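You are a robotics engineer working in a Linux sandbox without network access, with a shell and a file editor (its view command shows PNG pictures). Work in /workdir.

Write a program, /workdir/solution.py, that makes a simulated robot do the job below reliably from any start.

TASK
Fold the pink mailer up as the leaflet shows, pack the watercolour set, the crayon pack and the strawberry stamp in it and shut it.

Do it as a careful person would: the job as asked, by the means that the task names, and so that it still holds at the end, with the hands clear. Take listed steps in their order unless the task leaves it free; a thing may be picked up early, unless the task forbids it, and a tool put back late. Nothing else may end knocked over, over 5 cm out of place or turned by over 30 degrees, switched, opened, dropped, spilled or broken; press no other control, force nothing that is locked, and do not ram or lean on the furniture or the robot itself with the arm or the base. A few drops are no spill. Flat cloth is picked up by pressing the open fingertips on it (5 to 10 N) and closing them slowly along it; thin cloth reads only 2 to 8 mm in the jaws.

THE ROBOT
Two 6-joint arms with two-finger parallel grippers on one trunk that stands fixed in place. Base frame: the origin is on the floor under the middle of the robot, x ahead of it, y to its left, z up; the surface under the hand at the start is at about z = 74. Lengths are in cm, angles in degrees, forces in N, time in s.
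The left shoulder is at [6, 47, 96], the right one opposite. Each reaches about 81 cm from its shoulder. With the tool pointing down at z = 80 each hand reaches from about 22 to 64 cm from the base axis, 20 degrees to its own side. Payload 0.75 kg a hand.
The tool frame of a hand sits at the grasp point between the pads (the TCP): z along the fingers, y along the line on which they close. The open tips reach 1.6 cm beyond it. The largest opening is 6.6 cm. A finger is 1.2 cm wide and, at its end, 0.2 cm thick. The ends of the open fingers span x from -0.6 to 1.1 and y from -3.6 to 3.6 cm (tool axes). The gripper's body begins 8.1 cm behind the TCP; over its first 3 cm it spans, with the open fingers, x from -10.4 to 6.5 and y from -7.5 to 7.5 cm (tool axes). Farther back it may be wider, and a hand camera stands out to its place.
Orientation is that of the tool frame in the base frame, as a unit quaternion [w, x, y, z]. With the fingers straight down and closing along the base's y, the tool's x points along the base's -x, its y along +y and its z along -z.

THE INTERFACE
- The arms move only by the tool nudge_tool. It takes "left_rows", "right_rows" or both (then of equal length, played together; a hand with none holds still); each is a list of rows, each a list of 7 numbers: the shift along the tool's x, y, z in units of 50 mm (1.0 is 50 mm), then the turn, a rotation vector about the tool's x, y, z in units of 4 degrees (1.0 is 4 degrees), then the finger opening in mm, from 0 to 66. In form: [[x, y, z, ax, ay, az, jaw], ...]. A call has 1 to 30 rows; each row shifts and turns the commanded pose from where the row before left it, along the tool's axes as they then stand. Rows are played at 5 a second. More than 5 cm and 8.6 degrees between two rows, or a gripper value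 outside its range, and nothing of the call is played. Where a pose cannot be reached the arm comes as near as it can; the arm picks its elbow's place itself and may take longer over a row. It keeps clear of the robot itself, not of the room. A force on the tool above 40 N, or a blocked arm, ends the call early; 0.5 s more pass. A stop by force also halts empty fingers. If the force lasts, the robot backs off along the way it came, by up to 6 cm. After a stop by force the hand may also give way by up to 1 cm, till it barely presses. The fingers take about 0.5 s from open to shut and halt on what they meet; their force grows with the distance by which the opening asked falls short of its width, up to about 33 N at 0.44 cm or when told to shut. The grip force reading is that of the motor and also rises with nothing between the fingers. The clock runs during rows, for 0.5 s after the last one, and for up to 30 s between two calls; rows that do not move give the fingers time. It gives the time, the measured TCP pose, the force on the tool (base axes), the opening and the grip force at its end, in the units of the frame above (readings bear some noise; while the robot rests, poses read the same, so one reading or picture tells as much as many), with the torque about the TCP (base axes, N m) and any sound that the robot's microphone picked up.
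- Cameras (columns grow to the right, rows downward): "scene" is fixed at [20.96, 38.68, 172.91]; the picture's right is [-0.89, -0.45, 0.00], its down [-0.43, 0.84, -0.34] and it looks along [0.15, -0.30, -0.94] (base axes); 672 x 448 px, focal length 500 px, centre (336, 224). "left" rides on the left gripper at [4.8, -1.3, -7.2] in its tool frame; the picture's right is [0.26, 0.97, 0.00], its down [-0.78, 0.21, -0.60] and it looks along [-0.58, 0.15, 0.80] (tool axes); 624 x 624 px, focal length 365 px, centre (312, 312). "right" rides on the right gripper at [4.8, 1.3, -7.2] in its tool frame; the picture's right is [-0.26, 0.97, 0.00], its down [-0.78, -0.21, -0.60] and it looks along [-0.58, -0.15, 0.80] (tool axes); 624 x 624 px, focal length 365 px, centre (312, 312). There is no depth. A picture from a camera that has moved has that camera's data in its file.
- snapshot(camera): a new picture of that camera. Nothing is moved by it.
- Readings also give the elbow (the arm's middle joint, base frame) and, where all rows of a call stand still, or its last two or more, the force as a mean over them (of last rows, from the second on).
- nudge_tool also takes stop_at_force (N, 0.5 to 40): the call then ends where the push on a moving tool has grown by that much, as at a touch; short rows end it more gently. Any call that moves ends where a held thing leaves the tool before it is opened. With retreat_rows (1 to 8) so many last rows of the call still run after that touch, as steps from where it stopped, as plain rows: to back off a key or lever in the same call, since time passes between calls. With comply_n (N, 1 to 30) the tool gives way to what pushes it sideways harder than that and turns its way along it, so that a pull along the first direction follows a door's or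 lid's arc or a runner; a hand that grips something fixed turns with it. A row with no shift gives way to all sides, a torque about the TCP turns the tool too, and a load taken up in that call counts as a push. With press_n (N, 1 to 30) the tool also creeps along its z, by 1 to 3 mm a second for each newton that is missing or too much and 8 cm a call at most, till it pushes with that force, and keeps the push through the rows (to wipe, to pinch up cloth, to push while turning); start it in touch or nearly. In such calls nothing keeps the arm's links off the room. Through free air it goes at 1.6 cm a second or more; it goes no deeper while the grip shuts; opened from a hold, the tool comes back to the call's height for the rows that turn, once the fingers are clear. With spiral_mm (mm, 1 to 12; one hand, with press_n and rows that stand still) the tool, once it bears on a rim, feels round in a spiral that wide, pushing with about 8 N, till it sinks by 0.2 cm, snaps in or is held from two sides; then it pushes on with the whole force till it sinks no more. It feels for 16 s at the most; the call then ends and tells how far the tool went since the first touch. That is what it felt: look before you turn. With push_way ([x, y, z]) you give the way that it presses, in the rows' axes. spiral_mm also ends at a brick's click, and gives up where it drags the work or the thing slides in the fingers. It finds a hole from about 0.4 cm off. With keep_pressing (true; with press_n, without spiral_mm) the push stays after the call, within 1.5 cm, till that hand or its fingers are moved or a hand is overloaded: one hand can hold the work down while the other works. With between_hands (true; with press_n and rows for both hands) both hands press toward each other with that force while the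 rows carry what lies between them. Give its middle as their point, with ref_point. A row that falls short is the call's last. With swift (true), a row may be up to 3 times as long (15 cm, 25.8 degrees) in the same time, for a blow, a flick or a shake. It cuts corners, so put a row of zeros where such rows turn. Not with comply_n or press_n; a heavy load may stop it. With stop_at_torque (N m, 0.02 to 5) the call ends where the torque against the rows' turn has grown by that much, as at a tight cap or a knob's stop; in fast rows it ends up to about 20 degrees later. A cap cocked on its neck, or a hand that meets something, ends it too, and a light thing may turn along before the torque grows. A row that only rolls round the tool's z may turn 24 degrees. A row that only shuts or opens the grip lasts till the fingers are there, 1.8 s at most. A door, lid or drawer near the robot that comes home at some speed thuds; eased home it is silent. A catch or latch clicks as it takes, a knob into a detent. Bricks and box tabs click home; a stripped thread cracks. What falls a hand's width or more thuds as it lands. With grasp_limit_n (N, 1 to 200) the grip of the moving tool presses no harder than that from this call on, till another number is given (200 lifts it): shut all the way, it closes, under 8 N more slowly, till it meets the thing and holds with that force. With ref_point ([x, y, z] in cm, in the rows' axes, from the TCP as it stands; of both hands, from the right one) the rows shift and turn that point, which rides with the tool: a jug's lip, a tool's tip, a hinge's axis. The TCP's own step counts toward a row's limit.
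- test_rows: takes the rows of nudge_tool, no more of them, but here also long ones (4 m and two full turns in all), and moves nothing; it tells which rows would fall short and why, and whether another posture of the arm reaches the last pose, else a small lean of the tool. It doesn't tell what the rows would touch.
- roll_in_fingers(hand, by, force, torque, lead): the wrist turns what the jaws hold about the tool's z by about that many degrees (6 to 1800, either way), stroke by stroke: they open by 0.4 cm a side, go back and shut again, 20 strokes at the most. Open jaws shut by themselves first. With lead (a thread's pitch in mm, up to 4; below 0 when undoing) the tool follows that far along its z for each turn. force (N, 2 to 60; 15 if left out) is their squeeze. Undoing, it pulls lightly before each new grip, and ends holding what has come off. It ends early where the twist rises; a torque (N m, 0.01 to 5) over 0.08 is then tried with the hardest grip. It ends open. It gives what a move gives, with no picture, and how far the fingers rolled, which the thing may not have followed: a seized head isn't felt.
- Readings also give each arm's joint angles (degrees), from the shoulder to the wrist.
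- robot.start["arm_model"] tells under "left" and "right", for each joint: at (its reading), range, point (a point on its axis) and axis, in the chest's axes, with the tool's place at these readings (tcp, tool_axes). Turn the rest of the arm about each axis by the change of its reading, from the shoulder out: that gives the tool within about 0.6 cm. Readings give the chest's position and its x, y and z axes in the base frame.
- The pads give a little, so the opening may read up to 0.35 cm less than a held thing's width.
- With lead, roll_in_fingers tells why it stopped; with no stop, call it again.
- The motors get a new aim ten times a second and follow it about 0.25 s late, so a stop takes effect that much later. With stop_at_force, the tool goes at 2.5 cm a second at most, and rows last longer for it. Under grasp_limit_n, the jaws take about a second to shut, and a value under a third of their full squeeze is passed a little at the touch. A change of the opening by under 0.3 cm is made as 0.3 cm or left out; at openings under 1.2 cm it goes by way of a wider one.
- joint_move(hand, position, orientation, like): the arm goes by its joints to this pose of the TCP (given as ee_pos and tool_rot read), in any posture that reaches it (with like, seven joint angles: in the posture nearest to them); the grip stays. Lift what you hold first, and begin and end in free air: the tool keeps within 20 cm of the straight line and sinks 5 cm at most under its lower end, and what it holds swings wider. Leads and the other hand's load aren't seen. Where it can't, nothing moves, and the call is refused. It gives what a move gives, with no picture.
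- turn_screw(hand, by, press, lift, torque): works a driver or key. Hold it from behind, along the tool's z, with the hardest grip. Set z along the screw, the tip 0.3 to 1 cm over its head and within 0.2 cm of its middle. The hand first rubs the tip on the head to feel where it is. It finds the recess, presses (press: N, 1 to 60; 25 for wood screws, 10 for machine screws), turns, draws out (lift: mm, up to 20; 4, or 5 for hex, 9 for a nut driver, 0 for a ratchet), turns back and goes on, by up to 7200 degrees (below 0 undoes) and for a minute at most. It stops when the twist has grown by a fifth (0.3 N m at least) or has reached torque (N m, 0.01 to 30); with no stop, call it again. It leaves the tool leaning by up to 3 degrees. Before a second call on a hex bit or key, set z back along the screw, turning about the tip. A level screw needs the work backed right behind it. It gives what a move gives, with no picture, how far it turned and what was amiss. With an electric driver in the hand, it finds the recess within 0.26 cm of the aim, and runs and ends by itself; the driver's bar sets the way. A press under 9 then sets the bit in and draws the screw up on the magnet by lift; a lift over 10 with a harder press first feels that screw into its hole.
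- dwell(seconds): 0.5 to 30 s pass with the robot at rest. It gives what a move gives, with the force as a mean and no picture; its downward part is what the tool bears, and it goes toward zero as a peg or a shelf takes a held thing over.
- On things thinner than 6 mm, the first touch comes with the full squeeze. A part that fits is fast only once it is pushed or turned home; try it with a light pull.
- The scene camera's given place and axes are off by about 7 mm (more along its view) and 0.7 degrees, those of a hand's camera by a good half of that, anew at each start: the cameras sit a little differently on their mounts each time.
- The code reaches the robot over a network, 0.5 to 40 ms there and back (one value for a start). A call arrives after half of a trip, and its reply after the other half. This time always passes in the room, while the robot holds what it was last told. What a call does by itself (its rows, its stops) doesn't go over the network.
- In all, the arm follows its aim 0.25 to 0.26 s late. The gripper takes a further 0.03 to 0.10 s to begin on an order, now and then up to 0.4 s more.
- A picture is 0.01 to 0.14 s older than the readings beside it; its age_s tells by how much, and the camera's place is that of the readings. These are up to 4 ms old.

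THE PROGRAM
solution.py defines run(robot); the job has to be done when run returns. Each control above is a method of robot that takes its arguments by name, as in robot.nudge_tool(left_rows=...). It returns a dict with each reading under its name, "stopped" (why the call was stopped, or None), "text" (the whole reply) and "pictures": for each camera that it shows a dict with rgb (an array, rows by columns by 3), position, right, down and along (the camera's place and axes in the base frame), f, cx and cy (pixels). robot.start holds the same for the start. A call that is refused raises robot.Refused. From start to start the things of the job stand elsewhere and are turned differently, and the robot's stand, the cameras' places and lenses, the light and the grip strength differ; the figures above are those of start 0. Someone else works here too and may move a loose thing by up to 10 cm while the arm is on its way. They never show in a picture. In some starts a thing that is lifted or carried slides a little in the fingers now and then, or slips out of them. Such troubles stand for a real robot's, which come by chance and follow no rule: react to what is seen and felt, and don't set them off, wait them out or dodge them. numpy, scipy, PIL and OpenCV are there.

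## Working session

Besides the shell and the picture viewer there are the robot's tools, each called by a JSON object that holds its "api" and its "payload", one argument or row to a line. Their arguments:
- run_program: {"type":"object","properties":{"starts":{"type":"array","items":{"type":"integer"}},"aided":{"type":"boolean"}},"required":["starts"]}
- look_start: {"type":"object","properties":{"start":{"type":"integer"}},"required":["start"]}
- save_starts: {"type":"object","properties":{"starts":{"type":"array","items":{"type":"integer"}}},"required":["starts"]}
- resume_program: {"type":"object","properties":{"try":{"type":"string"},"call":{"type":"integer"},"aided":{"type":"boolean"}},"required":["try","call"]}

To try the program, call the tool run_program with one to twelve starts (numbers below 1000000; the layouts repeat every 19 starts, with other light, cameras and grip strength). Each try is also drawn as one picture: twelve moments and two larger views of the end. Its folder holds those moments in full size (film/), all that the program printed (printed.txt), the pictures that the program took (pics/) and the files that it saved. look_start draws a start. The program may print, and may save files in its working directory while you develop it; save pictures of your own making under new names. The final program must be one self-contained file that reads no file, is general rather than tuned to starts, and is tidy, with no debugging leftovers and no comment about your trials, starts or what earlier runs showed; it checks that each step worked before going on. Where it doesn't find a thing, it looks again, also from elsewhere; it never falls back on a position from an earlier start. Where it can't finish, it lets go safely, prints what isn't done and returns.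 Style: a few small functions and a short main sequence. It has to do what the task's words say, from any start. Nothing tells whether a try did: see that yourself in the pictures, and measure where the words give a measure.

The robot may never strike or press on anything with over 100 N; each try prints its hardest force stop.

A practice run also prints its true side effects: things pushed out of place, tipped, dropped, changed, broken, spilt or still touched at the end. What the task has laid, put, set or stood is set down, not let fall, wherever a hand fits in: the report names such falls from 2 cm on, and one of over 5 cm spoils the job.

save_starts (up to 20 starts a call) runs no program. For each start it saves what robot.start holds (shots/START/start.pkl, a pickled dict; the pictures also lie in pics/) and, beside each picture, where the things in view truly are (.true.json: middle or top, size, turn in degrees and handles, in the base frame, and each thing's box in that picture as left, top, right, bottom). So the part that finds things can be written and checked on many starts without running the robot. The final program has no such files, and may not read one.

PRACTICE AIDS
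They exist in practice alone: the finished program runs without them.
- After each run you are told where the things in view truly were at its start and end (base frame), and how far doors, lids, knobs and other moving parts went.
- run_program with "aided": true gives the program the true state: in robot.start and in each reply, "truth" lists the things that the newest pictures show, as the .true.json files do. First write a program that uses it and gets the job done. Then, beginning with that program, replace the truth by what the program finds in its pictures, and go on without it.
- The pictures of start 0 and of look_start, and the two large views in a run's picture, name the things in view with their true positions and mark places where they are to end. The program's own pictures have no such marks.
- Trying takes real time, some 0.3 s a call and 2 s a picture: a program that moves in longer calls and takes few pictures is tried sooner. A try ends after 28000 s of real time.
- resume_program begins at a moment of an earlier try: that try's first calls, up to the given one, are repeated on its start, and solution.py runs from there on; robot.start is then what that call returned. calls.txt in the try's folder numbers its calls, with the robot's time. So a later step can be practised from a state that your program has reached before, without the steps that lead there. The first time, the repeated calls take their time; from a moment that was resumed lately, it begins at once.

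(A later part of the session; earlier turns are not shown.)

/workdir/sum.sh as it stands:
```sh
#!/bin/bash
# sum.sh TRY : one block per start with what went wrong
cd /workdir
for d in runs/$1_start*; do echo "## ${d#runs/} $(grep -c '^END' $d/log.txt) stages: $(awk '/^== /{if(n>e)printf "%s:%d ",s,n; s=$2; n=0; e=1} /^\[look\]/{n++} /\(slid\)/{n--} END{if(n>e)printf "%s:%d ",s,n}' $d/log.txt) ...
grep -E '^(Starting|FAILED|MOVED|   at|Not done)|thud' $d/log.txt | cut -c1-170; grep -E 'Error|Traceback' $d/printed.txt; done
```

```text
truly, at the start (base frame, cm): pink mailer middle [29.3, 2.2, 74.2], turned -76.0 degrees; watercolour set middle [35.6, -26.6, 75.7], turned -94.0 degrees; pink mailer inside top [29.7, 2.3, 74.3], turned -76.0 degrees; crayon pack middle [26.8, -26.2, 75.8], turned -89.0 degrees; strawberry stamp middle [44.4, -27.0, 75.8], turned -87.0 degrees; prize board middle [35.6, -26.6, 74.5], turned -92.0 degrees; pink mailer right inner wall middle [34.5, -18.8, 74.1], turned to -0.0 degrees (shut 90.0, open 0.0); pink mailer front wall middle [19.6, -0.1, 74.1], turned to 0.0 degrees (shut 90.0, open 0.0); pink mailer right outer wall middle [32.7, -11.6, 74.2], turned to 0.0 degrees (shut 90.0, open 0.0); pink mailer back wall middle [39.1, 4.6, 74.2], turned to -0.0 degrees (shut 90.0, open 0.0); pink mailer right front ear middle [22.9, -13.2, 74.1], turned to -0.0 degrees (shut 90.0, open 0.0); pink mailer right wall top middle [33.6, -15.2, 74.2], turned to -0.0 degrees (shut 90.0, open 0.0); pink mailer right back ear middle [42.2, -8.5, 74.2], turned to -0.0 degrees (shut 90.0, open 0.0); pink mailer left outer wall middle [26.0, 16.1, 74.2], turned to -0.0 degrees (shut 90.0, open 0.0); pink mailer left front ear middle [16.5,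 13.0, 74.1], turned to 0.0 degrees (shut 90.0, open 0.0); pink mailer left back ear middle [35.8, 17.7, 74.2], turned to 0.0 degrees (shut 90.0, open 0.0)
truly, at the end (base frame, cm): pink mailer middle [35.1, 14.3, 74.1], turned -96.0 degrees; watercolour set middle [35.1, -26.2, 75.7], turned -95.0 degrees; pink mailer inside top [35.5, 14.3, 74.3], turned -96.0 degrees; crayon pack middle [26.4, -25.9, 75.7], turned -89.0 degrees; strawberry stamp middle [43.9, -26.6, 75.8], turned -88.0 degrees; pink mailer left lid wing middle [45.5, 25.5, 87.3], turned to -1.2 degrees (shut 90.0, open 0.0); pink mailer left inner wall middle [37.4, 35.9, 74.3], turned to 0.1 degrees (shut 90.0, open 0.0); pink mailer tuck flap middle [45.5, 13.2, 96.6], turned to 0.0 degrees (shut 90.0, open 0.0); pink mailer left back ear middle [40.8, 24.9, 78.0], turned to 78.0 degrees (shut 90.0, open 0.0); pink mailer left wall top middle [37.0, 32.2, 74.2], turned to 0.6 degrees (shut 90.0, open 0.0); pink mailer left front ear middle [32.5, 25.9, 77.5], turned to 76.4 degrees (shut 90.0, open 0.0); pink mailer left outer wall middle [36.6, 28.5, 74.2], turned to 0.4 degrees (shut 90.0, open 0.0); prize board middle [35.1, -26.2, 74.4], turned -93.0 degrees; pink mailer lid middle [44.1, 13.3, 87.2], turned to 4.6 degrees (shut 90.0, open 0.0); pink mailer back wall middle [42.4, 13.5, 77.5], turned to 77.2 degrees (shut 90.0, open 0.0); pink mailer front wall middle [28.4, 15.1, 77.5], turned to 88.5 degrees (shut 90.0, open 0.0)
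truly, parts that move: pink mailer right inner wall turns from 90 (shut) to 0 (open) degrees: -0 at the start, -0.1 to 123.2 on the way, 73.6 at the end; pink mailer front wall turns from 90 (shut) to 0 (open) degrees: 0 at the start, 0 to 150.3 on the way, 88.5 at the end; pink mailer right outer wall turns from 90 (shut) to 0 (open) degrees: 0 at the start, -3 to 90.5 on the way, 51.4 at the end; pink mailer back wall turns from 90 (shut) to 0 (open) degrees: -0 at the start, -0 to 81.9 on the way, 77.2 at the end; pink mailer right front ear turns from 90 (shut) to 0 (open) degrees: -0 at the start, -41.1 to 144.4 on the way, 86 at the end; pink mailer right wall top turns from 90 (shut) to 0 (open) degrees: -0 at the start, -1 to 60.7 on the way, 30.3 at the end; pink mailer right back ear turns from 90 (shut) to 0 (open) degrees: -0 at the start, -6.2 to 142.1 on the way, 81.9 at the end; pink mailer left outer wall turns from 90 (shut) to 0 (open) degrees: -0 at the start, -0.1 to 1.3 on the way, 0.4 at the end

start 52: the program ran to its end; ended at 972 s after 390 calls; force stops 3, the hardest at 56 N; side effects: prize left front ear is still touched; picture: runs/093_start52/film.png
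truly, at the start (base frame, cm): pink mailer middle [29.1, 3.0, 74.1], turned -109.0 degrees; watercolour set middle [39.3, -29.3, 75.7], turned -90.0 degrees; pink mailer inside top [29.5, 2.9, 74.3], turned -109.0 degrees; crayon pack middle [30.5, -29.6, 75.7], turned -85.0 degrees; strawberry stamp middle [48.1, -29.0, 75.8], turned -83.0 degrees; pink mailer back wall middle [38.6, -0.3, 74.1], turned to -0.0 degrees (shut 90.0, open 0.0); prize board middle [39.3, -29.3, 74.4], turned -88.0 degrees; pink mailer left back ear middle [43.0, 12.5, 74.1], turned to 0.0 degrees (shut 90.0, open 0.0); pink mailer lid middle [47.9, -3.6, 74.1], turned to 0.0 degrees (shut 90.0, open 0.0); pink mailer left outer wall middle [33.8, 16.4, 74.1], turned to 0.0 degrees (shut 90.0, open 0.0); pink mailer right back ear middle [34.0, -13.0, 74.1], turned to 0.0 degrees (shut 90.0, open 0.0); pink mailer front wall middle [19.7, 6.3, 74.1], turned to 0.0 degrees (shut 90.0, open 0.0); pink mailer right outer wall middle [24.4, -10.4, 74.1], turned to 0.0 degrees (shut 90.0, open 0.0); pink mailer left lid wing middle [52.1, 7.9, 74.1], turned to 0.0 degrees (shut 90.0, open 0.0); pink mailer left wall top middle [35.1, 20.0, 74.1], turned to 0.0 degrees (shut 90.0, open 0.0); pink mailer right lid wing middle [44.0, -15.2, 74.1], turned to 0.0 degrees (shut 90.0, open 0.0)
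truly, at the end (base frame, cm): pink mailer middle [36.0, 10.3, 74.1], turned -99.0 degrees; watercolour set middle [39.3, -29.3, 75.7], turned -90.0 degrees; pink mailer inside top [36.4, 10.2, 74.3], turned -99.0 degrees; crayon pack middle [30.5, -29.6, 75.7], turned -85.0 degrees; strawberry stamp middle [48.1, -29.0, 75.8], turned -83.0 degrees; pink mailer left front ear middle [34.1, 21.2, 77.3], turned to 89.1 degrees (shut 90.0, open 0.0); pink mailer left back ear middle [42.1, 20.5, 78.0], turned to 80.3 degrees (shut 90.0, open 0.0); pink mailer left outer wall middle [38.2, 24.3, 74.2], turned to 0.3 degrees (shut 90.0, open 0.0); pink mailer left wall top middle [38.7, 28.0, 74.2], turned to 0.7 degrees (shut 90.0, open 0.0); pink mailer left lid wing middle [46.4, 21.1, 87.4], turned to -4.9 degrees (shut 90.0, open 0.0); pink mailer front wall middle [29.6, 11.2, 77.5], turned to 92.0 degrees (shut 90.0, open 0.0); pink mailer left inner wall middle [39.3, 31.7, 74.3], turned to -0.1 degrees (shut 90.0, open 0.0); pink mailer back wall middle [43.3, 9.1, 77.5], turned to 77.9 degrees (shut 90.0, open 0.0); pink mailer lid middle [44.3, 9.0, 87.3], turned to 9.4 degrees (shut 90.0, open 0.0); pink mailer right front ear middle [31.0, 0.7, 77.3], turned to 95.0 degrees (shut 90.0, open 0.0); pink mailer tuck flap middle [44.7, 8.9, 96.8], turned to 0.0 degrees (shut 90.0, open 0.0)
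truly, parts that move: pink mailer back wall turns from 90 (shut) to 0 (open) degrees: -0 at the start, -0.1 to 90.9 on the way, 77.9 at the end; pink mailer left back ear turns from 90 (shut) to 0 (open) degrees: 0 at the start, -3.1 to 138.6 on the way, 80.3 at the end; pink mailer lid turns from 90 (shut) to 0 (open) degrees: 0 at the start, 0 to 24.4 on the way, 9.4 at the end; pink mailer left outer wall turns from 90 (shut) to 0 (open) degrees: 0 at the start, -0.1 to 0.6 on the way, 0.3 at the end; pink mailer right back ear turns from 90 (shut) to 0 (open) degrees: 0 at the start, -3.1 to 140.9 on the way, 80.2 at the end; pink mailer front wall turns from 90 (shut) to 0 (open) degrees: 0 at the start, 0 to 148.2 on the way, 92 at the end; pink mailer right outer wall turns from 90 (shut) to 0 (open) degrees: 0 at the start, -2.5 to 73 on the way, 9.3 at the end; pink mailer left lid wing turns from 90 (shut) to 0 (open) degrees: 0 at the start, -28 to 91.6 on the way, -4.9 at the end

start 38: the program ran to its end; ended at 1402 s after 533 calls; force stops 4, the hardest at 40 N; side effects: none; picture: runs/093_start38/film.png
truly, at the start (base frame, cm): pink mailer middle [28.8, 18.9, 74.1], turned -97.0 degrees; watercolour set middle [45.3, -25.5, 75.7], turned 64.0 degrees; pink mailer inside top [29.2, 18.8, 74.3], turned -97.0 degrees; crayon pack middle [53.4, -29.1, 75.7], turned 69.0 degrees; strawberry stamp middle [37.3, -21.9, 75.8], turned 71.0 degrees; pink mailer back wall middle [38.8, 17.6, 74.1], turned to -0.0 degrees (shut 90.0, open 0.0); pink mailer right outer wall middle [27.1, 4.7, 74.1], turned to 0.0 degrees (shut 90.0, open 0.0); pink mailer right back ear middle [37.0, 4.3, 74.1], turned to 0.0 degrees (shut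 90.0, open 0.0); prize board middle [45.3, -25.5, 74.4], turned 66.0 degrees; pink mailer right wall top middle [26.6, 1.0, 74.1], turned to 0.0 degrees (shut 90.0, open 0.0); pink mailer front wall middle [18.9, 20.1, 74.1], turned to 0.0 degrees (shut 90.0, open 0.0); pink mailer lid middle [48.6, 16.4, 74.1], turned to 0.0 degrees (shut 90.0, open 0.0); pink mailer right front ear middle [17.3, 6.7, 74.1], turned to -0.0 degrees (shut 90.0, open 0.0); pink mailer right inner wall middle [26.2, -2.6, 74.1], turned to 0.0 degrees (shut 90.0, open 0.0); pink mailer right lid wing middle [47.2, 4.2, 74.1], turned to 0.0 degrees (shut 90.0, open 0.0); pink mailer left back ear middle [40.3, 31.1, 74.1], turned to 0.0 degrees (shut 90.0, open 0.0)
truly, at the end (base frame, cm): prize board middle [45.3, -25.6, 74.4], turned 66.0 degrees; pink mailer right wall top middle [39.4, -10.7, 80.9], turned to 93.5 degrees (shut 90.0, open 0.0); pink mailer left wall top middle [38.6, 10.3, 80.9], turned to 94.1 degrees (shut 90.0, open 0.0); pink mailer right outer wall middle [39.5, -11.1, 77.6], turned to 89.6 degrees (shut 90.0, open 0.0); pink mailer right inner wall middle [39.4, -10.4, 77.6], turned to 85.8 degrees (shut 90.0, open 0.0); pink mailer right lid wing middle [39.4, -9.6, 78.2], turned to 97.4 degrees (shut 90.0, open 0.0); pink mailer left outer wall middle [38.6, 10.6, 77.6], turned to 89.6 degrees (shut 90.0, open 0.0); pink mailer left inner wall middle [38.7, 9.9, 77.6], turned to 85.3 degrees (shut 90.0, open 0.0); pink mailer left lid wing middle [38.7, 9.3, 78.2], turned to 94.1 degrees (shut 90.0, open 0.0)
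truly, parts that move: pink mailer back wall turns from 90 (shut) to 0 (open) degrees: -0 at the start, -0 to 91.1 on the way, 91.1 at the end; pink mailer right outer wall turns from 90 (shut) to 0 (open) degrees: 0 at the start, -5.4 to 90.4 on the way, 89.6 at the end; pink mailer right back ear turns from 90 (shut) to 0 (open) degrees: 0 at the start, -4.9 to 142.6 on the way, 89.6 at the end; pink mailer right wall top turns from 90 (shut) to 0 (open) degrees: 0 at the start, -1 to 98.4 on the way, 93.5 at the end; pink mailer front wall turns from 90 (shut) to 0 (open) degrees: 0 at the start, 0 to 152.2 on the way, 89.2 at the end; pink mailer lid turns from 90 (shut) to 0 (open) degrees: 0 at the start, 0 to 90.9 on the way, 90.9 at the end; pink mailer right front ear turns from 90 (shut) to 0 (open) degrees: -0 at the start, -48.5 to 142.7 on the way, 89.6 at the end; pink mailer right inner wall turns from 90 (shut) to 0 (open) degrees: 0 at the start, 0 to 109 on the way, 85.8 at the end

start 39: the program ran to its end; ended at 1242 s after 474 calls; force stops 0; side effects: none; picture: runs/093_start39/film.png
truly, at the start (base frame, cm): pink mailer middle [37.8, 14.6, 74.1], turned -66.0 degrees; watercolour set middle [57.0, -29.6, 75.7], turned 93.0 degrees; pink mailer inside top [38.2, 14.8, 74.3], turned -66.0 degrees; crayon pack middle [65.7, -28.8, 75.7], turned 98.0 degrees; strawberry stamp middle [48.2, -30.4, 75.8], turned 100.0 degrees; prize board middle [57.0, -29.6, 74.4], turned 95.0 degrees; pink mailer front wall middle [28.6, 10.6, 74.1], turned to 0.0 degrees (shut 90.0, open 0.0); pink mailer right front ear middle [34.1, -1.7, 74.1], turned to -0.0 degrees (shut 90.0, open 0.0); pink mailer right outer wall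 middle [43.5, 1.5, 74.1], turned to 0.0 degrees (shut 90.0, open 0.0); pink mailer right inner wall middle [46.4, -5.3, 74.1], turned to 0.0 degrees (shut 90.0, open 0.0); pink mailer right wall top middle [45.0, -1.9, 74.1], turned to 0.0 degrees (shut 90.0, open 0.0); pink mailer left front ear middle [23.3, 23.0, 74.1], turned to -0.0 degrees (shut 90.0, open 0.0); pink mailer left outer wall middle [32.1, 27.7, 74.1], turned to 0.0 degrees (shut 90.0, open 0.0); pink mailer back wall middle [47.0, 18.6, 74.1], turned to -0.0 degrees (shut 90.0, open 0.0); pink mailer right back ear middle [52.3, 6.2, 74.1], turned to 0.0 degrees (shut 90.0, open 0.0); pink mailer left wall top middle [30.6, 31.1, 74.1], turned to 0.0 degrees (shut 90.0, open 0.0)
truly, at the end (base frame, cm): prize board middle [56.8, -29.6, 74.4], turned 95.0 degrees; pink mailer left wall top middle [37.9, 10.6, 80.9], turned to 94.7 degrees (shut 90.0, open 0.0); pink mailer right wall top middle [39.5, -10.4, 80.9], turned to 93.5 degrees (shut 90.0, open 0.0); pink mailer left outer wall middle [37.9, 10.9, 77.6], turned to 89.6 degrees (shut 90.0, open 0.0); pink mailer left inner wall middle [37.9, 10.2, 77.5], turned to 84.7 degrees (shut 90.0, open 0.0); pink mailer left lid wing middle [38.0, 9.6, 78.2], turned to 92.8 degrees (shut 90.0, open 0.0); pink mailer right outer wall middle [39.6, -10.7, 77.6], turned to 89.6 degrees (shut 90.0, open 0.0); pink mailer right inner wall middle [39.5, -10.0, 77.6], turned to 85.8 degrees (shut 90.0, open 0.0); pink mailer right lid wing middle [39.4, -9.3, 78.2], turned to 96.5 degrees (shut 90.0, open 0.0)
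truly, parts that move: pink mailer front wall turns from 90 (shut) to 0 (open) degrees: 0 at the start, 0 to 152.1 on the way, 89.2 at the end; pink mailer right front ear turns from 90 (shut) to 0 (open) degrees: -0 at the start, -47.8 to 144.4 on the way, 89.6 at the end; pink mailer right outer wall turns from 90 (shut) to 0 (open) degrees: 0 at the start, -3.1 to 90.4 on the way, 89.6 at the end; pink mailer right inner wall turns from 90 (shut) to 0 (open) degrees: 0 at the start, 0 to 106.1 on the way, 85.8 at the end; pink mailer right wall top turns from 90 (shut) to 0 (open) degrees: 0 at the start, -0.9 to 98.6 on the way, 93.5 at the end; pink mailer left front ear turns from 90 (shut) to 0 (open) degrees: -0 at the start, -47.8 to 142.4 on the way, 89.6 at the end; pink mailer left outer wall turns from 90 (shut) to 0 (open) degrees: 0 at the start, 0 to 90.4 on the way, 89.6 at the end; pink mailer back wall turns from 90 (shut) to 0 (open) degrees: -0 at the start, -0 to 91.1 on the way, 91.1 at the end

start 44: the program ran to its end; ended at 1407 s after 568 calls; force stops 1, the hardest at 40 N; side effects: none; picture: runs/093_start44/film.png
truly, at the start (base frame, cm): pink mailer middle [26.9, 7.5, 74.1], turned -105.0 degrees; watercolour set middle [37.8, -31.5, 75.7], turned -177.0 degrees; pink mailer inside top [27.3, 7.4, 74.3], turned -105.0 degrees; crayon pack middle [37.0, -22.7, 75.7], turned -172.0 degrees; strawberry stamp middle [38.6, -40.2, 75.8], turned -170.0 degrees; pink mailer right outer wall middle [23.2, -6.2, 74.1], turned to 0.0 degrees (shut 90.0, open 0.0); pink mailer back wall middle [36.6, 4.9, 74.1], turned to -0.0 degrees (shut 90.0, open 0.0); pink mailer right back ear middle [33.0, -8.1,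 74.1], turned to 0.0 degrees (shut 90.0, open 0.0); prize board middle [37.8, -31.5, 74.4], turned -175.0 degrees; pink mailer right wall top middle [22.3, -9.9, 74.1], turned to 0.0 degrees (shut 90.0, open 0.0); pink mailer front wall middle [17.2, 10.1, 74.1], turned to 0.0 degrees (shut 90.0, open 0.0); pink mailer right inner wall middle [21.3, -13.4, 74.1], turned to 0.0 degrees (shut 90.0, open 0.0); pink mailer right lid wing middle [43.1, -9.5, 74.1], turned to 0.0 degrees (shut 90.0, open 0.0); pink mailer lid middle [46.2, 2.4, 74.1], turned to 0.0 degrees (shut 90.0, open 0.0); pink mailer left back ear middle [39.9, 18.0, 74.1], turned to 0.0 degrees (shut 90.0, open 0.0); pink mailer left outer wall middle [30.5, 21.3, 74.1], turned to 0.0 degrees (shut 90.0, open 0.0)
truly, at the end (base frame, cm): pink mailer middle [60.0, 0.9, 74.1], turned -95.0 degrees; watercolour set middle [58.5, -5.3, 75.1], turned -5.0 degrees; pink mailer inside top [60.4, 0.9, 74.3], turned -95.0 degrees; crayon pack middle [58.2, 1.7, 75.1], turned 175.0 degrees; strawberry stamp middle [56.4, 8.0, 75.2], turned -5.0 degrees; prize board middle [37.8, -31.5, 74.4], turned -175.0 degrees; pink mailer left lid wing middle [60.4, 10.4, 82.4], turned to 94.2 degrees (shut 90.0, open 0.0); pink mailer left wall top middle [60.9, 11.4, 80.9], turned to 92.1 degrees (shut 90.0, open 0.0); pink mailer right lid wing middle [58.8, -8.5, 82.4], turned to 94.5 degrees (shut 90.0, open 0.0); pink mailer right wall top middle [59.1, -9.6, 80.9], turned to 90.6 degrees (shut 90.0, open 0.0); pink mailer left outer wall middle [60.9, 11.7, 77.6], turned to 89.6 degrees (shut 90.0, open 0.0); pink mailer left inner wall middle [60.8, 11.0, 77.6], turned to 87.3 degrees (shut 90.0, open 0.0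); pink mailer tuck flap middle [52.7, 1.5, 87.0], turned to 49.3 degrees (shut 90.0, open 0.0); pink mailer right outer wall middle [59.1, -9.9, 77.6], turned to 89.6 degrees (shut 90.0, open 0.0); pink mailer right inner wall middle [59.1, -9.2, 77.6], turned to 88.8 degrees (shut 90.0, open 0.0)
truly, parts that move: pink mailer right outer wall turns from 90 (shut) to 0 (open) degrees: 0 at the start, -0.6 to 90.4 on the way, 89.6 at the end; pink mailer back wall turns from 90 (shut) to 0 (open) degrees: -0 at the start, -0.1 to 91.2 on the way, 91.1 at the end; pink mailer right back ear turns from 90 (shut) to 0 (open) degrees: 0 at the start, -2.9 to 137.9 on the way, 89.6 at the end; pink mailer right wall top turns from 90 (shut) to 0 (open) degrees: 0 at the start, -0.9 to 95 on the way, 90.6 at the end; pink mailer front wall turns from 90 (shut) to 0 (open) degrees: 0 at the start, 0 to 150.9 on the way, 91 at the end; pink mailer right inner wall turns from 90 (shut) to 0 (open) degrees: 0 at the start, 0 to 110.2 on the way, 88.8 at the end; pink mailer right lid wing turns from 90 (shut) to 0 (open) degrees: 0 at the start, 0 to 164.6 on the way, 94.5 at the end; pink mailer lid turns from 90 (shut) to 0 (open) degrees: 0 at the start, 0 to 88 on the way, 56.3 at the end

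start 49: the program ran to its end; ended at 1185 s after 452 calls; force stops 0; side effects: none; picture: runs/093_start49/film.png
truly, at the start (base frame, cm): pink mailer middle [32.0, -2.0, 74.2], turned -90.0 degrees; watercolour set middle [42.6, -29.1, 75.7], turned 112.0 degrees; pink mailer inside top [32.4, -2.0, 74.3], turned -90.0 degrees; crayon pack middle [50.6, -25.6, 75.8], turned 117.0 degrees; strawberry stamp middle [34.5, -32.6, 75.8], turned 119.0 degrees; pink mailer back wall middle [42.1, -2.0, 74.1], turned to 0.0 degrees (shut 90.0, open 0.0); pink mailer left outer wall middle [31.9, 12.2, 74.2], turned to 0.0 degrees (shut 90.0, open 0.0); pink mailer left back ear middle [41.9, 11.5, 74.1], turned to 0.0 degrees (shut 90.0, open 0.0); pink mailer front wall middle [22.0, -2.1, 74.2], turned to 0.0 degrees (shut 90.0, open 0.0); prize board middle [42.6, -29.1, 74.5], turned 114.0 degrees; pink mailer left wall top middle [31.9, 15.9, 74.2], turned to -0.0 degrees (shut 90.0, open 0.0); pink mailer right inner wall middle [32.1, -23.7, 74.2], turned to -0.0 degrees (shut 90.0, open 0.0); pink mailer lid middle [51.9, -2.0, 74.2], turned to 0.0 degrees (shut 90.0, open 0.0); pink mailer left front ear middle [22.0, 11.4, 74.2], turned to -0.0 degrees (shut 90.0, open 0.0); pink mailer right outer wall middle [32.0, -16.3, 74.2], turned to 0.0 degrees (shut 90.0, open 0.0); pink mailer right back ear middle [42.0, -15.5, 74.2], turned to 0.0 degrees (shut 90.0, open 0.0)
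truly, at the end (base frame, cm): prize board middle [42.6, -28.5, 74.4], turned 111.0 degrees; pink mailer right wall top middle [38.5, -10.8, 80.9], turned to 93.5 degrees (shut 90.0, open 0.0); pink mailer left wall top middle [37.7, 10.2, 80.9], turned to 94.8 degrees (shut 90.0, open 0.0); pink mailer right outer wall middle [38.5, -11.1, 77.6], turned to 89.6 degrees (shut 90.0, open 0.0); pink mailer right inner wall middle [38.5, -10.4, 77.6], turned to 85.8 degrees (shut 90.0, open 0.0); pink mailer right lid wing middle [38.5, -9.9, 78.2], turned to 91.4 degrees (shut 90.0, open 0.0); pink mailer left outer wall middle [37.7, 10.6, 77.6], turned to 89.6 degrees (shut 90.0, open 0.0); pink mailer left inner wall middle [37.7, 9.9, 77.5], turned to 84.6 degrees (shut 90.0, open 0.0); pink mailer left lid wing middle [37.7, 9.2, 78.2], turned to 94.0 degrees (shut 90.0, open 0.0)
truly, parts that move: pink mailer back wall turns from 90 (shut) to 0 (open) degrees: 0 at the start, 0 to 91.1 on the way, 91.1 at the end; pink mailer left outer wall turns from 90 (shut) to 0 (open) degrees: 0 at the start, -0.1 to 90.4 on the way, 89.6 at the end; pink mailer left back ear turns from 90 (shut) to 0 (open) degrees: 0 at the start, -5.6 to 142.5 on the way, 89.6 at the end; pink mailer front wall turns from 90 (shut) to 0 (open) degrees: 0 at the start, 0 to 151.4 on the way, 89.2 at the end; pink mailer left wall top turns from 90 (shut) to 0 (open) degrees: -0 at the start, -0 to 98.2 on the way, 94.8 at the end; pink mailer right inner wall turns from 90 (shut) to 0 (open) degrees: -0 at the start, -0 to 109.3 on the way, 85.8 at the end; pink mailer lid turns from 90 (shut) to 0 (open) degrees: 0 at the start, 0 to 90.9 on the way, 90.9 at the end; pink mailer left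 front ear turns from 90 (shut) to 0 (open) degrees: -0 at the start, -45.3 to 142.8 on the way, 89.6 at the end

start 50: the program ran to its end; ended at 1271 s after 485 calls; force stops 1, the hardest at 40 N; side effects: none; picture: runs/093_start50/film.png
truly, at the start (base frame, cm): pink mailer middle [35.2, 18.0, 74.1], turned -125.0 degrees; watercolour set middle [51.1, -25.3, 75.7], turned -76.0 degrees; pink mailer inside top [35.5, 17.8, 74.3], turned -125.0 degrees; crayon pack middle [42.7, -27.7, 75.7], turned -71.0 degrees; strawberry stamp middle [59.6, -22.8, 75.8], turned -69.0 degrees; pink mailer right lid wing middle [44.6, -3.5, 74.1], turned to 0.0 degrees (shut 90.0, open 0.0); pink mailer right back ear middle [35.6, 1.3, 74.1], turned to 0.0 degrees (shut 90.0, open 0.0); pink mailer right inner wall middle [22.8, 0.3, 74.1], turned to 0.0 degrees (shut 90.0, open 0.0); pink mailer right outer wall middle [27.0, 6.4, 74.1], turned to 0.0 degrees (shut 90.0, open 0.0); pink mailer back wall middle [43.4, 12.3, 74.1], turned to -0.0 degrees (shut 90.0, open 0.0); pink mailer right wall top middle [24.9, 3.3, 74.1], turned to 0.0 degrees (shut 90.0, open 0.0); pink mailer front wall middle [27.0, 23.8, 74.1], turned to 0.0 degrees (shut 90.0, open 0.0); prize board middle [51.1, -25.3, 74.4], turned -74.0 degrees; pink mailer right front ear middle [19.3, 12.6, 74.1], turned to -0.0 degrees (shut 90.0, open 0.0); pink mailer lid middle [51.5, 6.6, 74.1], turned to 0.0 degrees (shut 90.0, open 0.0); pink mailer left outer wall middle [43.3, 29.7, 74.1], turned to 0.0 degrees (shut 90.0, open 0.0)
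truly, at the end (base frame, cm): prize board middle [51.1, -25.3, 74.4], turned -74.0 degrees; pink mailer right wall top middle [40.2, -10.4, 80.9], turned to 93.4 degrees (shut 90.0, open 0.0); pink mailer left wall top middle [38.4, 10.5, 80.9], turned to 94.8 degrees (shut 90.0, open 0.0); pink mailer right outer wall middle [40.2, -10.8, 77.6], turned to 89.6 degrees (shut 90.0, open 0.0); pink mailer right inner wall middle [40.1, -10.1, 77.6], turned to 85.9 degrees (shut 90.0, open 0.0); pink mailer left outer wall middle [38.4, 10.9, 77.6], turned to 89.6 degrees (shut 90.0, open 0.0); pink mailer right lid wing middle [40.1, -9.3, 78.2], turned to 97.5 degrees (shut 90.0, open 0.0); pink mailer left inner wall middle [38.5, 10.1, 77.5], turned to 84.6 degrees (shut 90.0, open 0.0); pink mailer left lid wing middle [38.5, 9.5, 78.2], turned to 94.4 degrees (shut 90.0, open 0.0)
truly, parts that move: pink mailer right lid wing turns from 90 (shut) to 0 (open) degrees: 0 at the start, -10.3 to 168.5 on the way, 97.5 at the end; pink mailer right back ear turns from 90 (shut) to 0 (open) degrees: 0 at the start, -4.9 to 143.3 on the way, 89.6 at the end; pink mailer right inner wall turns from 90 (shut) to 0 (open) degrees: 0 at the start, 0 to 109.9 on the way, 85.9 at the end; pink mailer right outer wall turns from 90 (shut) to 0 (open) degrees: 0 at the start, -1.9 to 90.4 on the way, 89.6 at the end; pink mailer back wall turns from 90 (shut) to 0 (open) degrees: -0 at the start, -0 to 91.1 on the way, 91.1 at the end; pink mailer right wall top turns from 90 (shut) to 0 (open) degrees: 0 at the start, -1 to 94.6 on the way, 93.4 at the end; pink mailer front wall turns from 90 (shut) to 0 (open) degrees: 0 at the start, 0 to 151.4 on the way, 89.2 at the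 end; pink mailer right front ear turns from 90 (shut) to 0 (open) degrees: -0 at the start, -45.5 to 144.5 on the way, 89.6 at the end

start 53: the program ran to its end; ended at 955 s after 378 calls; force stops 1, the hardest at 40 N; side effects: prize left front ear is still touched; picture: runs/093_start53/film.png
truly, at the start (base frame, cm): pink mailer middle [28.7, 10.1, 74.1], turned -115.0 degrees; watercolour set middle [43.6, -28.3, 75.7], turned -104.0 degrees; pink mailer inside top [29.1, 9.9, 74.3], turned -115.0 degrees; crayon pack middle [35.0, -26.5, 75.7], turned -99.0 degrees; strawberry stamp middle [52.2, -30.1, 75.8], turned -97.0 degrees; prize board middle [43.6, -28.3, 74.4], turned -102.0 degrees; pink mailer back wall middle [37.9, 5.9, 74.1], turned to -0.0 degrees (shut 90.0, open 0.0); pink mailer right back ear middle [32.1, -6.3, 74.1], turned to 0.0 degrees (shut 90.0, open 0.0); pink mailer lid middle [46.8, 1.7, 74.1], turned to 0.0 degrees (shut 90.0, open 0.0); pink mailer right outer wall middle [22.8, -2.8, 74.1], turned to 0.0 degrees (shut 90.0, open 0.0); pink mailer left back ear middle [43.4, 18.2, 74.1], turned to 0.0 degrees (shut 90.0, open 0.0); pink mailer right lid wing middle [41.8, -9.5, 74.1], turned to 0.0 degrees (shut 90.0, open 0.0); pink mailer front wall middle [19.7, 14.3, 74.1], turned to 0.0 degrees (shut 90.0, open 0.0); pink mailer left outer wall middle [34.7, 23.0, 74.1], turned to 0.0 degrees (shut 90.0, open 0.0); pink mailer right wall top middle [21.2, -6.2, 74.1], turned to 0.0 degrees (shut 90.0, open 0.0); pink mailer left lid wing middle [52.1, 12.8, 74.1], turned to 0.0 degrees (shut 90.0, open 0.0)
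truly, at the end (base frame, cm): pink mailer middle [36.2, 11.8, 74.1], turned -98.0 degrees; watercolour set middle [43.6, -28.3, 75.7], turned -104.0 degrees; pink mailer inside top [36.6, 11.8, 74.3], turned -98.0 degrees; crayon pack middle [35.0, -26.5, 75.7], turned -99.0 degrees; strawberry stamp middle [52.2, -30.1, 75.8], turned -97.0 degrees; pink mailer left front ear middle [34.2, 22.7, 77.3], turned to 91.3 degrees (shut 90.0, open 0.0); pink mailer left back ear middle [42.0, 22.1, 77.8], turned to 80.8 degrees (shut 90.0, open 0.0); pink mailer left outer wall middle [38.3, 25.9, 74.2], turned to 0.6 degrees (shut 90.0, open 0.0); pink mailer left lid wing middle [45.7, 22.9, 87.5], turned to -1.7 degrees (shut 90.0, open 0.0); pink mailer left wall top middle [38.9, 29.6, 74.2], turned to 0.3 degrees (shut 90.0, open 0.0); pink mailer front wall middle [29.8, 12.8, 77.5], turned to 91.5 degrees (shut 90.0, open 0.0); pink mailer back wall middle [43.3, 10.8, 77.5], turned to 81.3 degrees (shut 90.0, open 0.0); pink mailer left inner wall middle [39.4, 33.3, 74.3], turned to -0.1 degrees (shut 90.0, open 0.0); pink mailer lid middle [43.8, 10.7, 87.4], turned to 9.1 degrees (shut 90.0, open 0.0); pink mailer right inner wall middle [35.0, 3.5, 78.8], turned to 95.0 degrees (shut 90.0, open 0.0); pink mailer tuck flap middle [43.7, 10.7, 96.9], turned to 0.0 degrees (shut 90.0, open 0.0)
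truly, parts that move: pink mailer back wall turns from 90 (shut) to 0 (open) degrees: -0 at the start, -0.1 to 85.1 on the way, 81.3 at the end; pink mailer right back ear turns from 90 (shut) to 0 (open) degrees: 0 at the start, -2.6 to 140.3 on the way, 89.5 at the end; pink mailer lid turns from 90 (shut) to 0 (open) degrees: 0 at the start, 0 to 24.2 on the way, 9.1 at the end; pink mailer right outer wall turns from 90 (shut) to 0 (open) degrees: 0 at the start, -1.1 to 90.4 on the way, 89.5 at the end; pink mailer left back ear turns from 90 (shut) to 0 (open) degrees: 0 at the start, -2.6 to 140.6 on the way, 80.8 at the end; pink mailer right lid wing turns from 90 (shut) to 0 (open) degrees: 0 at the start, 0 to 0.3 on the way, 0.1 at the end; pink mailer front wall turns from 90 (shut) to 0 (open) degrees: 0 at the start, 0 to 151.8 on the way, 91.5 at the end; pink mailer left outer wall turns from 90 (shut) to 0 (open) degrees: 0 at the start, 0 to 2.3 on the way, 0.6 at the end

start 55: the program ran to its end; ended at 1203 s after 455 calls; force stops 0; side effects: none; picture: runs/093_start55/film.png
truly, at the start (base frame, cm): pink mailer middle [32.9, 12.6, 74.1], turned -81.0 degrees; watercolour set middle [39.8, -30.0, 75.7], turned 59.0 degrees; pink mailer inside top [33.3, 12.7, 74.3], turned -81.0 degrees; crayon pack middle [47.5, -34.3, 75.7], turned 64.0 degrees; strawberry stamp middle [32.2, -25.7, 75.8], turned 66.0 degrees; prize board middle [39.8, -30.0, 74.4], turned 61.0 degrees; pink mailer front wall middle [23.0, 11.0, 74.1], turned to 0.0 degrees (shut 90.0, open 0.0); pink mailer right front ear middle [25.3, -2.3, 74.1], turned to -0.0 degrees (shut 90.0, open 0.0); pink mailer right outer wall middle [35.2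, -1.4, 74.1], turned to 0.0 degrees (shut 90.0, open 0.0); pink mailer right inner wall middle [36.4, -8.8, 74.1], turned to 0.0 degrees (shut 90.0, open 0.0); pink mailer right wall top middle [35.8, -5.1, 74.1], turned to 0.0 degrees (shut 90.0, open 0.0); pink mailer back wall middle [42.9, 14.2, 74.1], turned to -0.0 degrees (shut 90.0, open 0.0); pink mailer right back ear middle [44.9, 0.9, 74.1], turned to 0.0 degrees (shut 90.0, open 0.0); pink mailer left front ear middle [21.0, 24.4, 74.1], turned to -0.0 degrees (shut 90.0, open 0.0); pink mailer left outer wall middle [30.7, 26.7, 74.1], turned to 0.0 degrees (shut 90.0, open 0.0); pink mailer left wall top middle [30.1, 30.4, 74.1], turned to 0.0 degrees (shut 90.0, open 0.0)
truly, at the end (base frame, cm): prize board middle [39.8, -30.0, 74.4], turned 61.0 degrees; pink mailer right wall top middle [39.0, -10.6, 80.9], turned to 93.4 degrees (shut 90.0, open 0.0); pink mailer left wall top middle [38.0, 10.4, 80.9], turned to 94.2 degrees (shut 90.0, open 0.0); pink mailer right outer wall middle [39.0, -10.9, 77.6], turned to 89.6 degrees (shut 90.0, open 0.0); pink mailer right inner wall middle [39.0, -10.2, 77.6], turned to 86.0 degrees (shut 90.0, open 0.0); pink mailer right lid wing middle [39.0, -9.6, 78.2], turned to 93.2 degrees (shut 90.0, open 0.0); pink mailer left outer wall middle [37.9, 10.8, 77.6], turned to 89.6 degrees (shut 90.0, open 0.0); pink mailer left inner wall middle [38.0, 10.1, 77.5], turned to 85.2 degrees (shut 90.0, open 0.0); pink mailer left lid wing middle [38.0, 9.4, 78.2], turned to 94.3 degrees (shut 90.0, open 0.0)
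truly, parts that move: pink mailer front wall turns from 90 (shut) to 0 (open) degrees: 0 at the start, 0 to 149 on the way, 89.2 at the end; pink mailer right front ear turns from 90 (shut) to 0 (open) degrees: -0 at the start, -35.9 to 141.5 on the way, 89.6 at the end; pink mailer right outer wall turns from 90 (shut) to 0 (open) degrees: 0 at the start, -1.8 to 90.4 on the way, 89.6 at the end; pink mailer right inner wall turns from 90 (shut) to 0 (open) degrees: 0 at the start, 0 to 109.6 on the way, 86 at the end; pink mailer right wall top turns from 90 (shut) to 0 (open) degrees: 0 at the start, -1 to 98.2 on the way, 93.4 at the end; pink mailer back wall turns from 90 (shut) to 0 (open) degrees: -0 at the start, -0.1 to 91.1 on the way, 91.1 at the end; pink mailer right back ear turns from 90 (shut) to 0 (open) degrees: 0 at the start, -5.2 to 140.5 on the way, 89.6 at the end; pink mailer left front ear turns from 90 (shut) to 0 (open) degrees: -0 at the start, -35.9 to 145.2 on the way, 89.6 at the end
```

```bash
cd /workdir && ./sum.sh 093
```

```text
## 093_start38 1 stages: 0:2 2:3 7:2 10:4 13:2 15:2 16:2  #533 t=1402 x=39.2 y=-0.0 yaw=2 lid=88 tuck=90 Lw=86(!94) Rw=97 e=0.96
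Starting over: stopped in row 12 (left hand): the force on the tool passed its limit at 40 N (the readings are from after the stop); the commanded pose is now the measure
   at ['fold:1398', 'pry_front_wall:924', 'pry:873', 'move:283', '_play2:1514'] 105
Starting over: stopped in row 9 (right hand): the force on the tool passed its limit at 40 N (the readings are from after the stop); the commanded pose is now the measure
   at ['fold:1398', 'kink_flap:987', 'pry:873', 'move:283', '_play2:1514'] 227
Starting over: stopped in row 9 (left hand): the force on the tool passed its limit at 40 N (the readings are from after the stop); the commanded pose is now the measured
   at ['fold:1398', 'kink_flap:987', 'pry:873', 'move:283', '_play2:1514'] 292
Starting over: stopped in row 10 (left hand): the force on the tool passed its limit at 40 N (the readings are from after the stop); the commanded pose is now the measure
   at ['fold:1398', 'kink_flap:987', 'pry:873', 'move:283', '_play2:1514'] 306
## 093_start39 1 stages: 0:2 10:2 13:2 14:2 16:2  #474 t=1242 x=39.2(!38.7) y=0.2 yaw=4 lid=90 tuck=90 Lw=92 Rw=97 e=0.88
## 093_start42 1 stages: 0:2 10:3 13:2 16:2  #476 t=1246 x=38.9 y=-0.5 yaw=3 lid=89 tuck=90 Lw=98 Rw=90 e=0.93
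Starting over: stopped in row 9 (left hand): the force on the tool passed its limit at 40 N (the readings are from after the stop); the commanded pose is now the measured
   at ['fold:1398', 'kink_flap:987', 'pry:873', 'move:283', '_play2:1514'] 260
## 093_start43 1 stages: 0:2 2:2 9:2 10:2 13:2 15:2 16:3  #507 t=1322 x=39.4 y=-0.6 yaw=1 lid=90 tuck=90 Lw=96(!91) Rw=93 e=0.91
## 093_start44 0 stages: 0:2 2:2 10:2 13:2 16:2 19:13  #567 t=1405 x=59.7 y=0.8 yaw=-5 lid=60 tuck=46 Lw=78(!94) Rw=92 e=0.96
MOVED [41.1  3.6 12. ] [39  0  0]
MOVED [44.3  7.9 12. ] [39  0  0]
MOVED [45.8 12.  12. ] [39  0  0]
Starting over: stopped in row 3 (left hand): the force on the tool passed its limit at 40 N (the readings are from after the stop); the commanded pose is now the measured
   at ['fold:1396', 'bring:839', 'carry:806', 'move:283', '_play2:1514'] 493
MOVED [46.8 10.9 12. ] [39  0  0]
MOVED [49.2  8.2 12. ] [39  0  0]
MOVED [51.   8.2  6. ] [39  0  0]
MOVED [52.3  8.1  0. ] [39  0  0]
MOVED [54.7  5.4 -6. ] [39  0  0]
MOVED [ 57.2   2.9 -12. ] [39  0  0]
Starting over: the mailer doesn't slide into place
   at ['fold:1396'] 549
MOVED [57.  1.  6.] [39  0  0]
Starting over: the left hand can't reach [53.1  9.6 89.6]
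   at ['fold:1396', 'bring:839', 'carry:803', 'grip_wall:794', 'take_hold:751', 'approach:289'] 563
FAILED Trouble("close lid with the right hand doesn't work") ['steps:1560', 'fold:1394'] 567
## 093_start46 1 stages: 0:2 10:2 13:2 16:3  #465 t=1208 x=39.3 y=-0.6 yaw=3 lid=89 tuck=90 Lw=93 Rw=90 e=0.92
## 093_start49 1 stages: 0:2 10:2 13:2 16:2  #452 t=1185 x=38.6(!38.1) y=-0.3 yaw=3 lid=90 tuck=90 Lw=96 Rw=96 e=0.90
## 093_start50 1 stages: 0:2 10:3 13:2 15:2 16:2  #485 t=1271 x=39.0 y=-0.0 yaw=4 lid=89 tuck=90 Lw=93 Rw=96 e=0.96
Starting over: stopped in row 9 (left hand): the force on the tool passed its limit at 40 N (the readings are from after the stop); the commanded pose is now the measured
   at ['fold:1398', 'kink_flap:987', 'pry:873', 'move:283', '_play2:1514'] 260
## 093_start52 0 stages: 0:2 7:2 9:5  #389 t=970 x=36.0 y=10.5 yaw=-8 front=95 back=77 lid=10 Lfe=98(!89) Lbe=101(!80) Rfe=80(!95) Rbe=86 Ro=3 Rt=37 Ri
Starting over: stopped in row 7 (right hand): the force on the tool passed its limit at 40 N (the readings are from after the stop); the commanded pose is now the measure
   at ['fold:1398', 'kink_flap:987', 'pry:873', 'move:283', '_play2:1514'] 202
Starting over: stopped in row 2 (right hand): the force on the tool passed its limit at 56 N (the readings are from after the stop); the commanded pose is now the measure
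   at ['fold:1398', 'roll_side:1066', 'roll_over:1050', 'seat_tabs:1023', 'move:283', '_play2:1514'] 265
MOVED [37.1 24.  -5. ] [35.2 11.7 -5. ]
Starting over: stopped in row 10 (left hand): the force on the tool passed its limit at 40 N (the readings are from after the stop); the commanded pose is now the measure
   at ['fold:1398', 'roll_side:1066', 'roll_over:1050', 'seat_tabs:1022', 'move:283', '_play2:1514'] 297
FAILED Trouble("roll side with the right hand doesn't work") ['steps:1560', 'fold:1394'] 389
## 093_start53 0 stages: 0:2 9:4  #377 t=954 x=36.4 y=12.0 yaw=-8 front=96 back=79 lid=12 Lfe=92 Lbe=96(!81) Rfe=96 Rbe=85 Ro=107(!88) Rt=45 Ri=66(
FAILED Trouble("roll side with the right hand doesn't work") ['steps:1560', 'fold:1394'] 377
## 093_start54 0 stages: 0:4 9:9  #402 t=1021 x=35.7(!35.1) y=13.9 yaw=-7 front=90 back=77 Lfe=84(!76) Lbe=84(!78) Rfe=93 Rbe=99 Ro=67 Rt=21 Ri=78 
Starting over: stopped in row 15 (right hand): the force on the tool passed its limit at 40 N (the readings are from after the stop); the commanded pose is now the measur
   at ['fold:1398', 'roll_side:1066', 'roll_over:1047', 'move:283', '_play2:1514'] 341
MOVED [37.3 -1.2 11.9] [34.7 11.8 -6.1]
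MOVED [ 41.7  14.3 -36. ] [35.  11.5 -6. ]
Starting over: stopped in row 12 (right hand): the force on the tool passed its limit at 40 N (the readings are from after the stop); the commanded pose is now the measur
   at ['fold:1398', 'roll_side:1066', 'roll_over:1047', 'move:283', '_play2:1514'] 396
FAILED Trouble("roll side with the right hand doesn't work") ['steps:1560', 'fold:1394'] 402
## 093_start55 1 stages: 0:2 10:2 13:2 16:2  #455 t=1203 x=38.6 y=-0.2 yaw=3 lid=90 tuck=90 Lw=94 Rw=95 e=0.91
```

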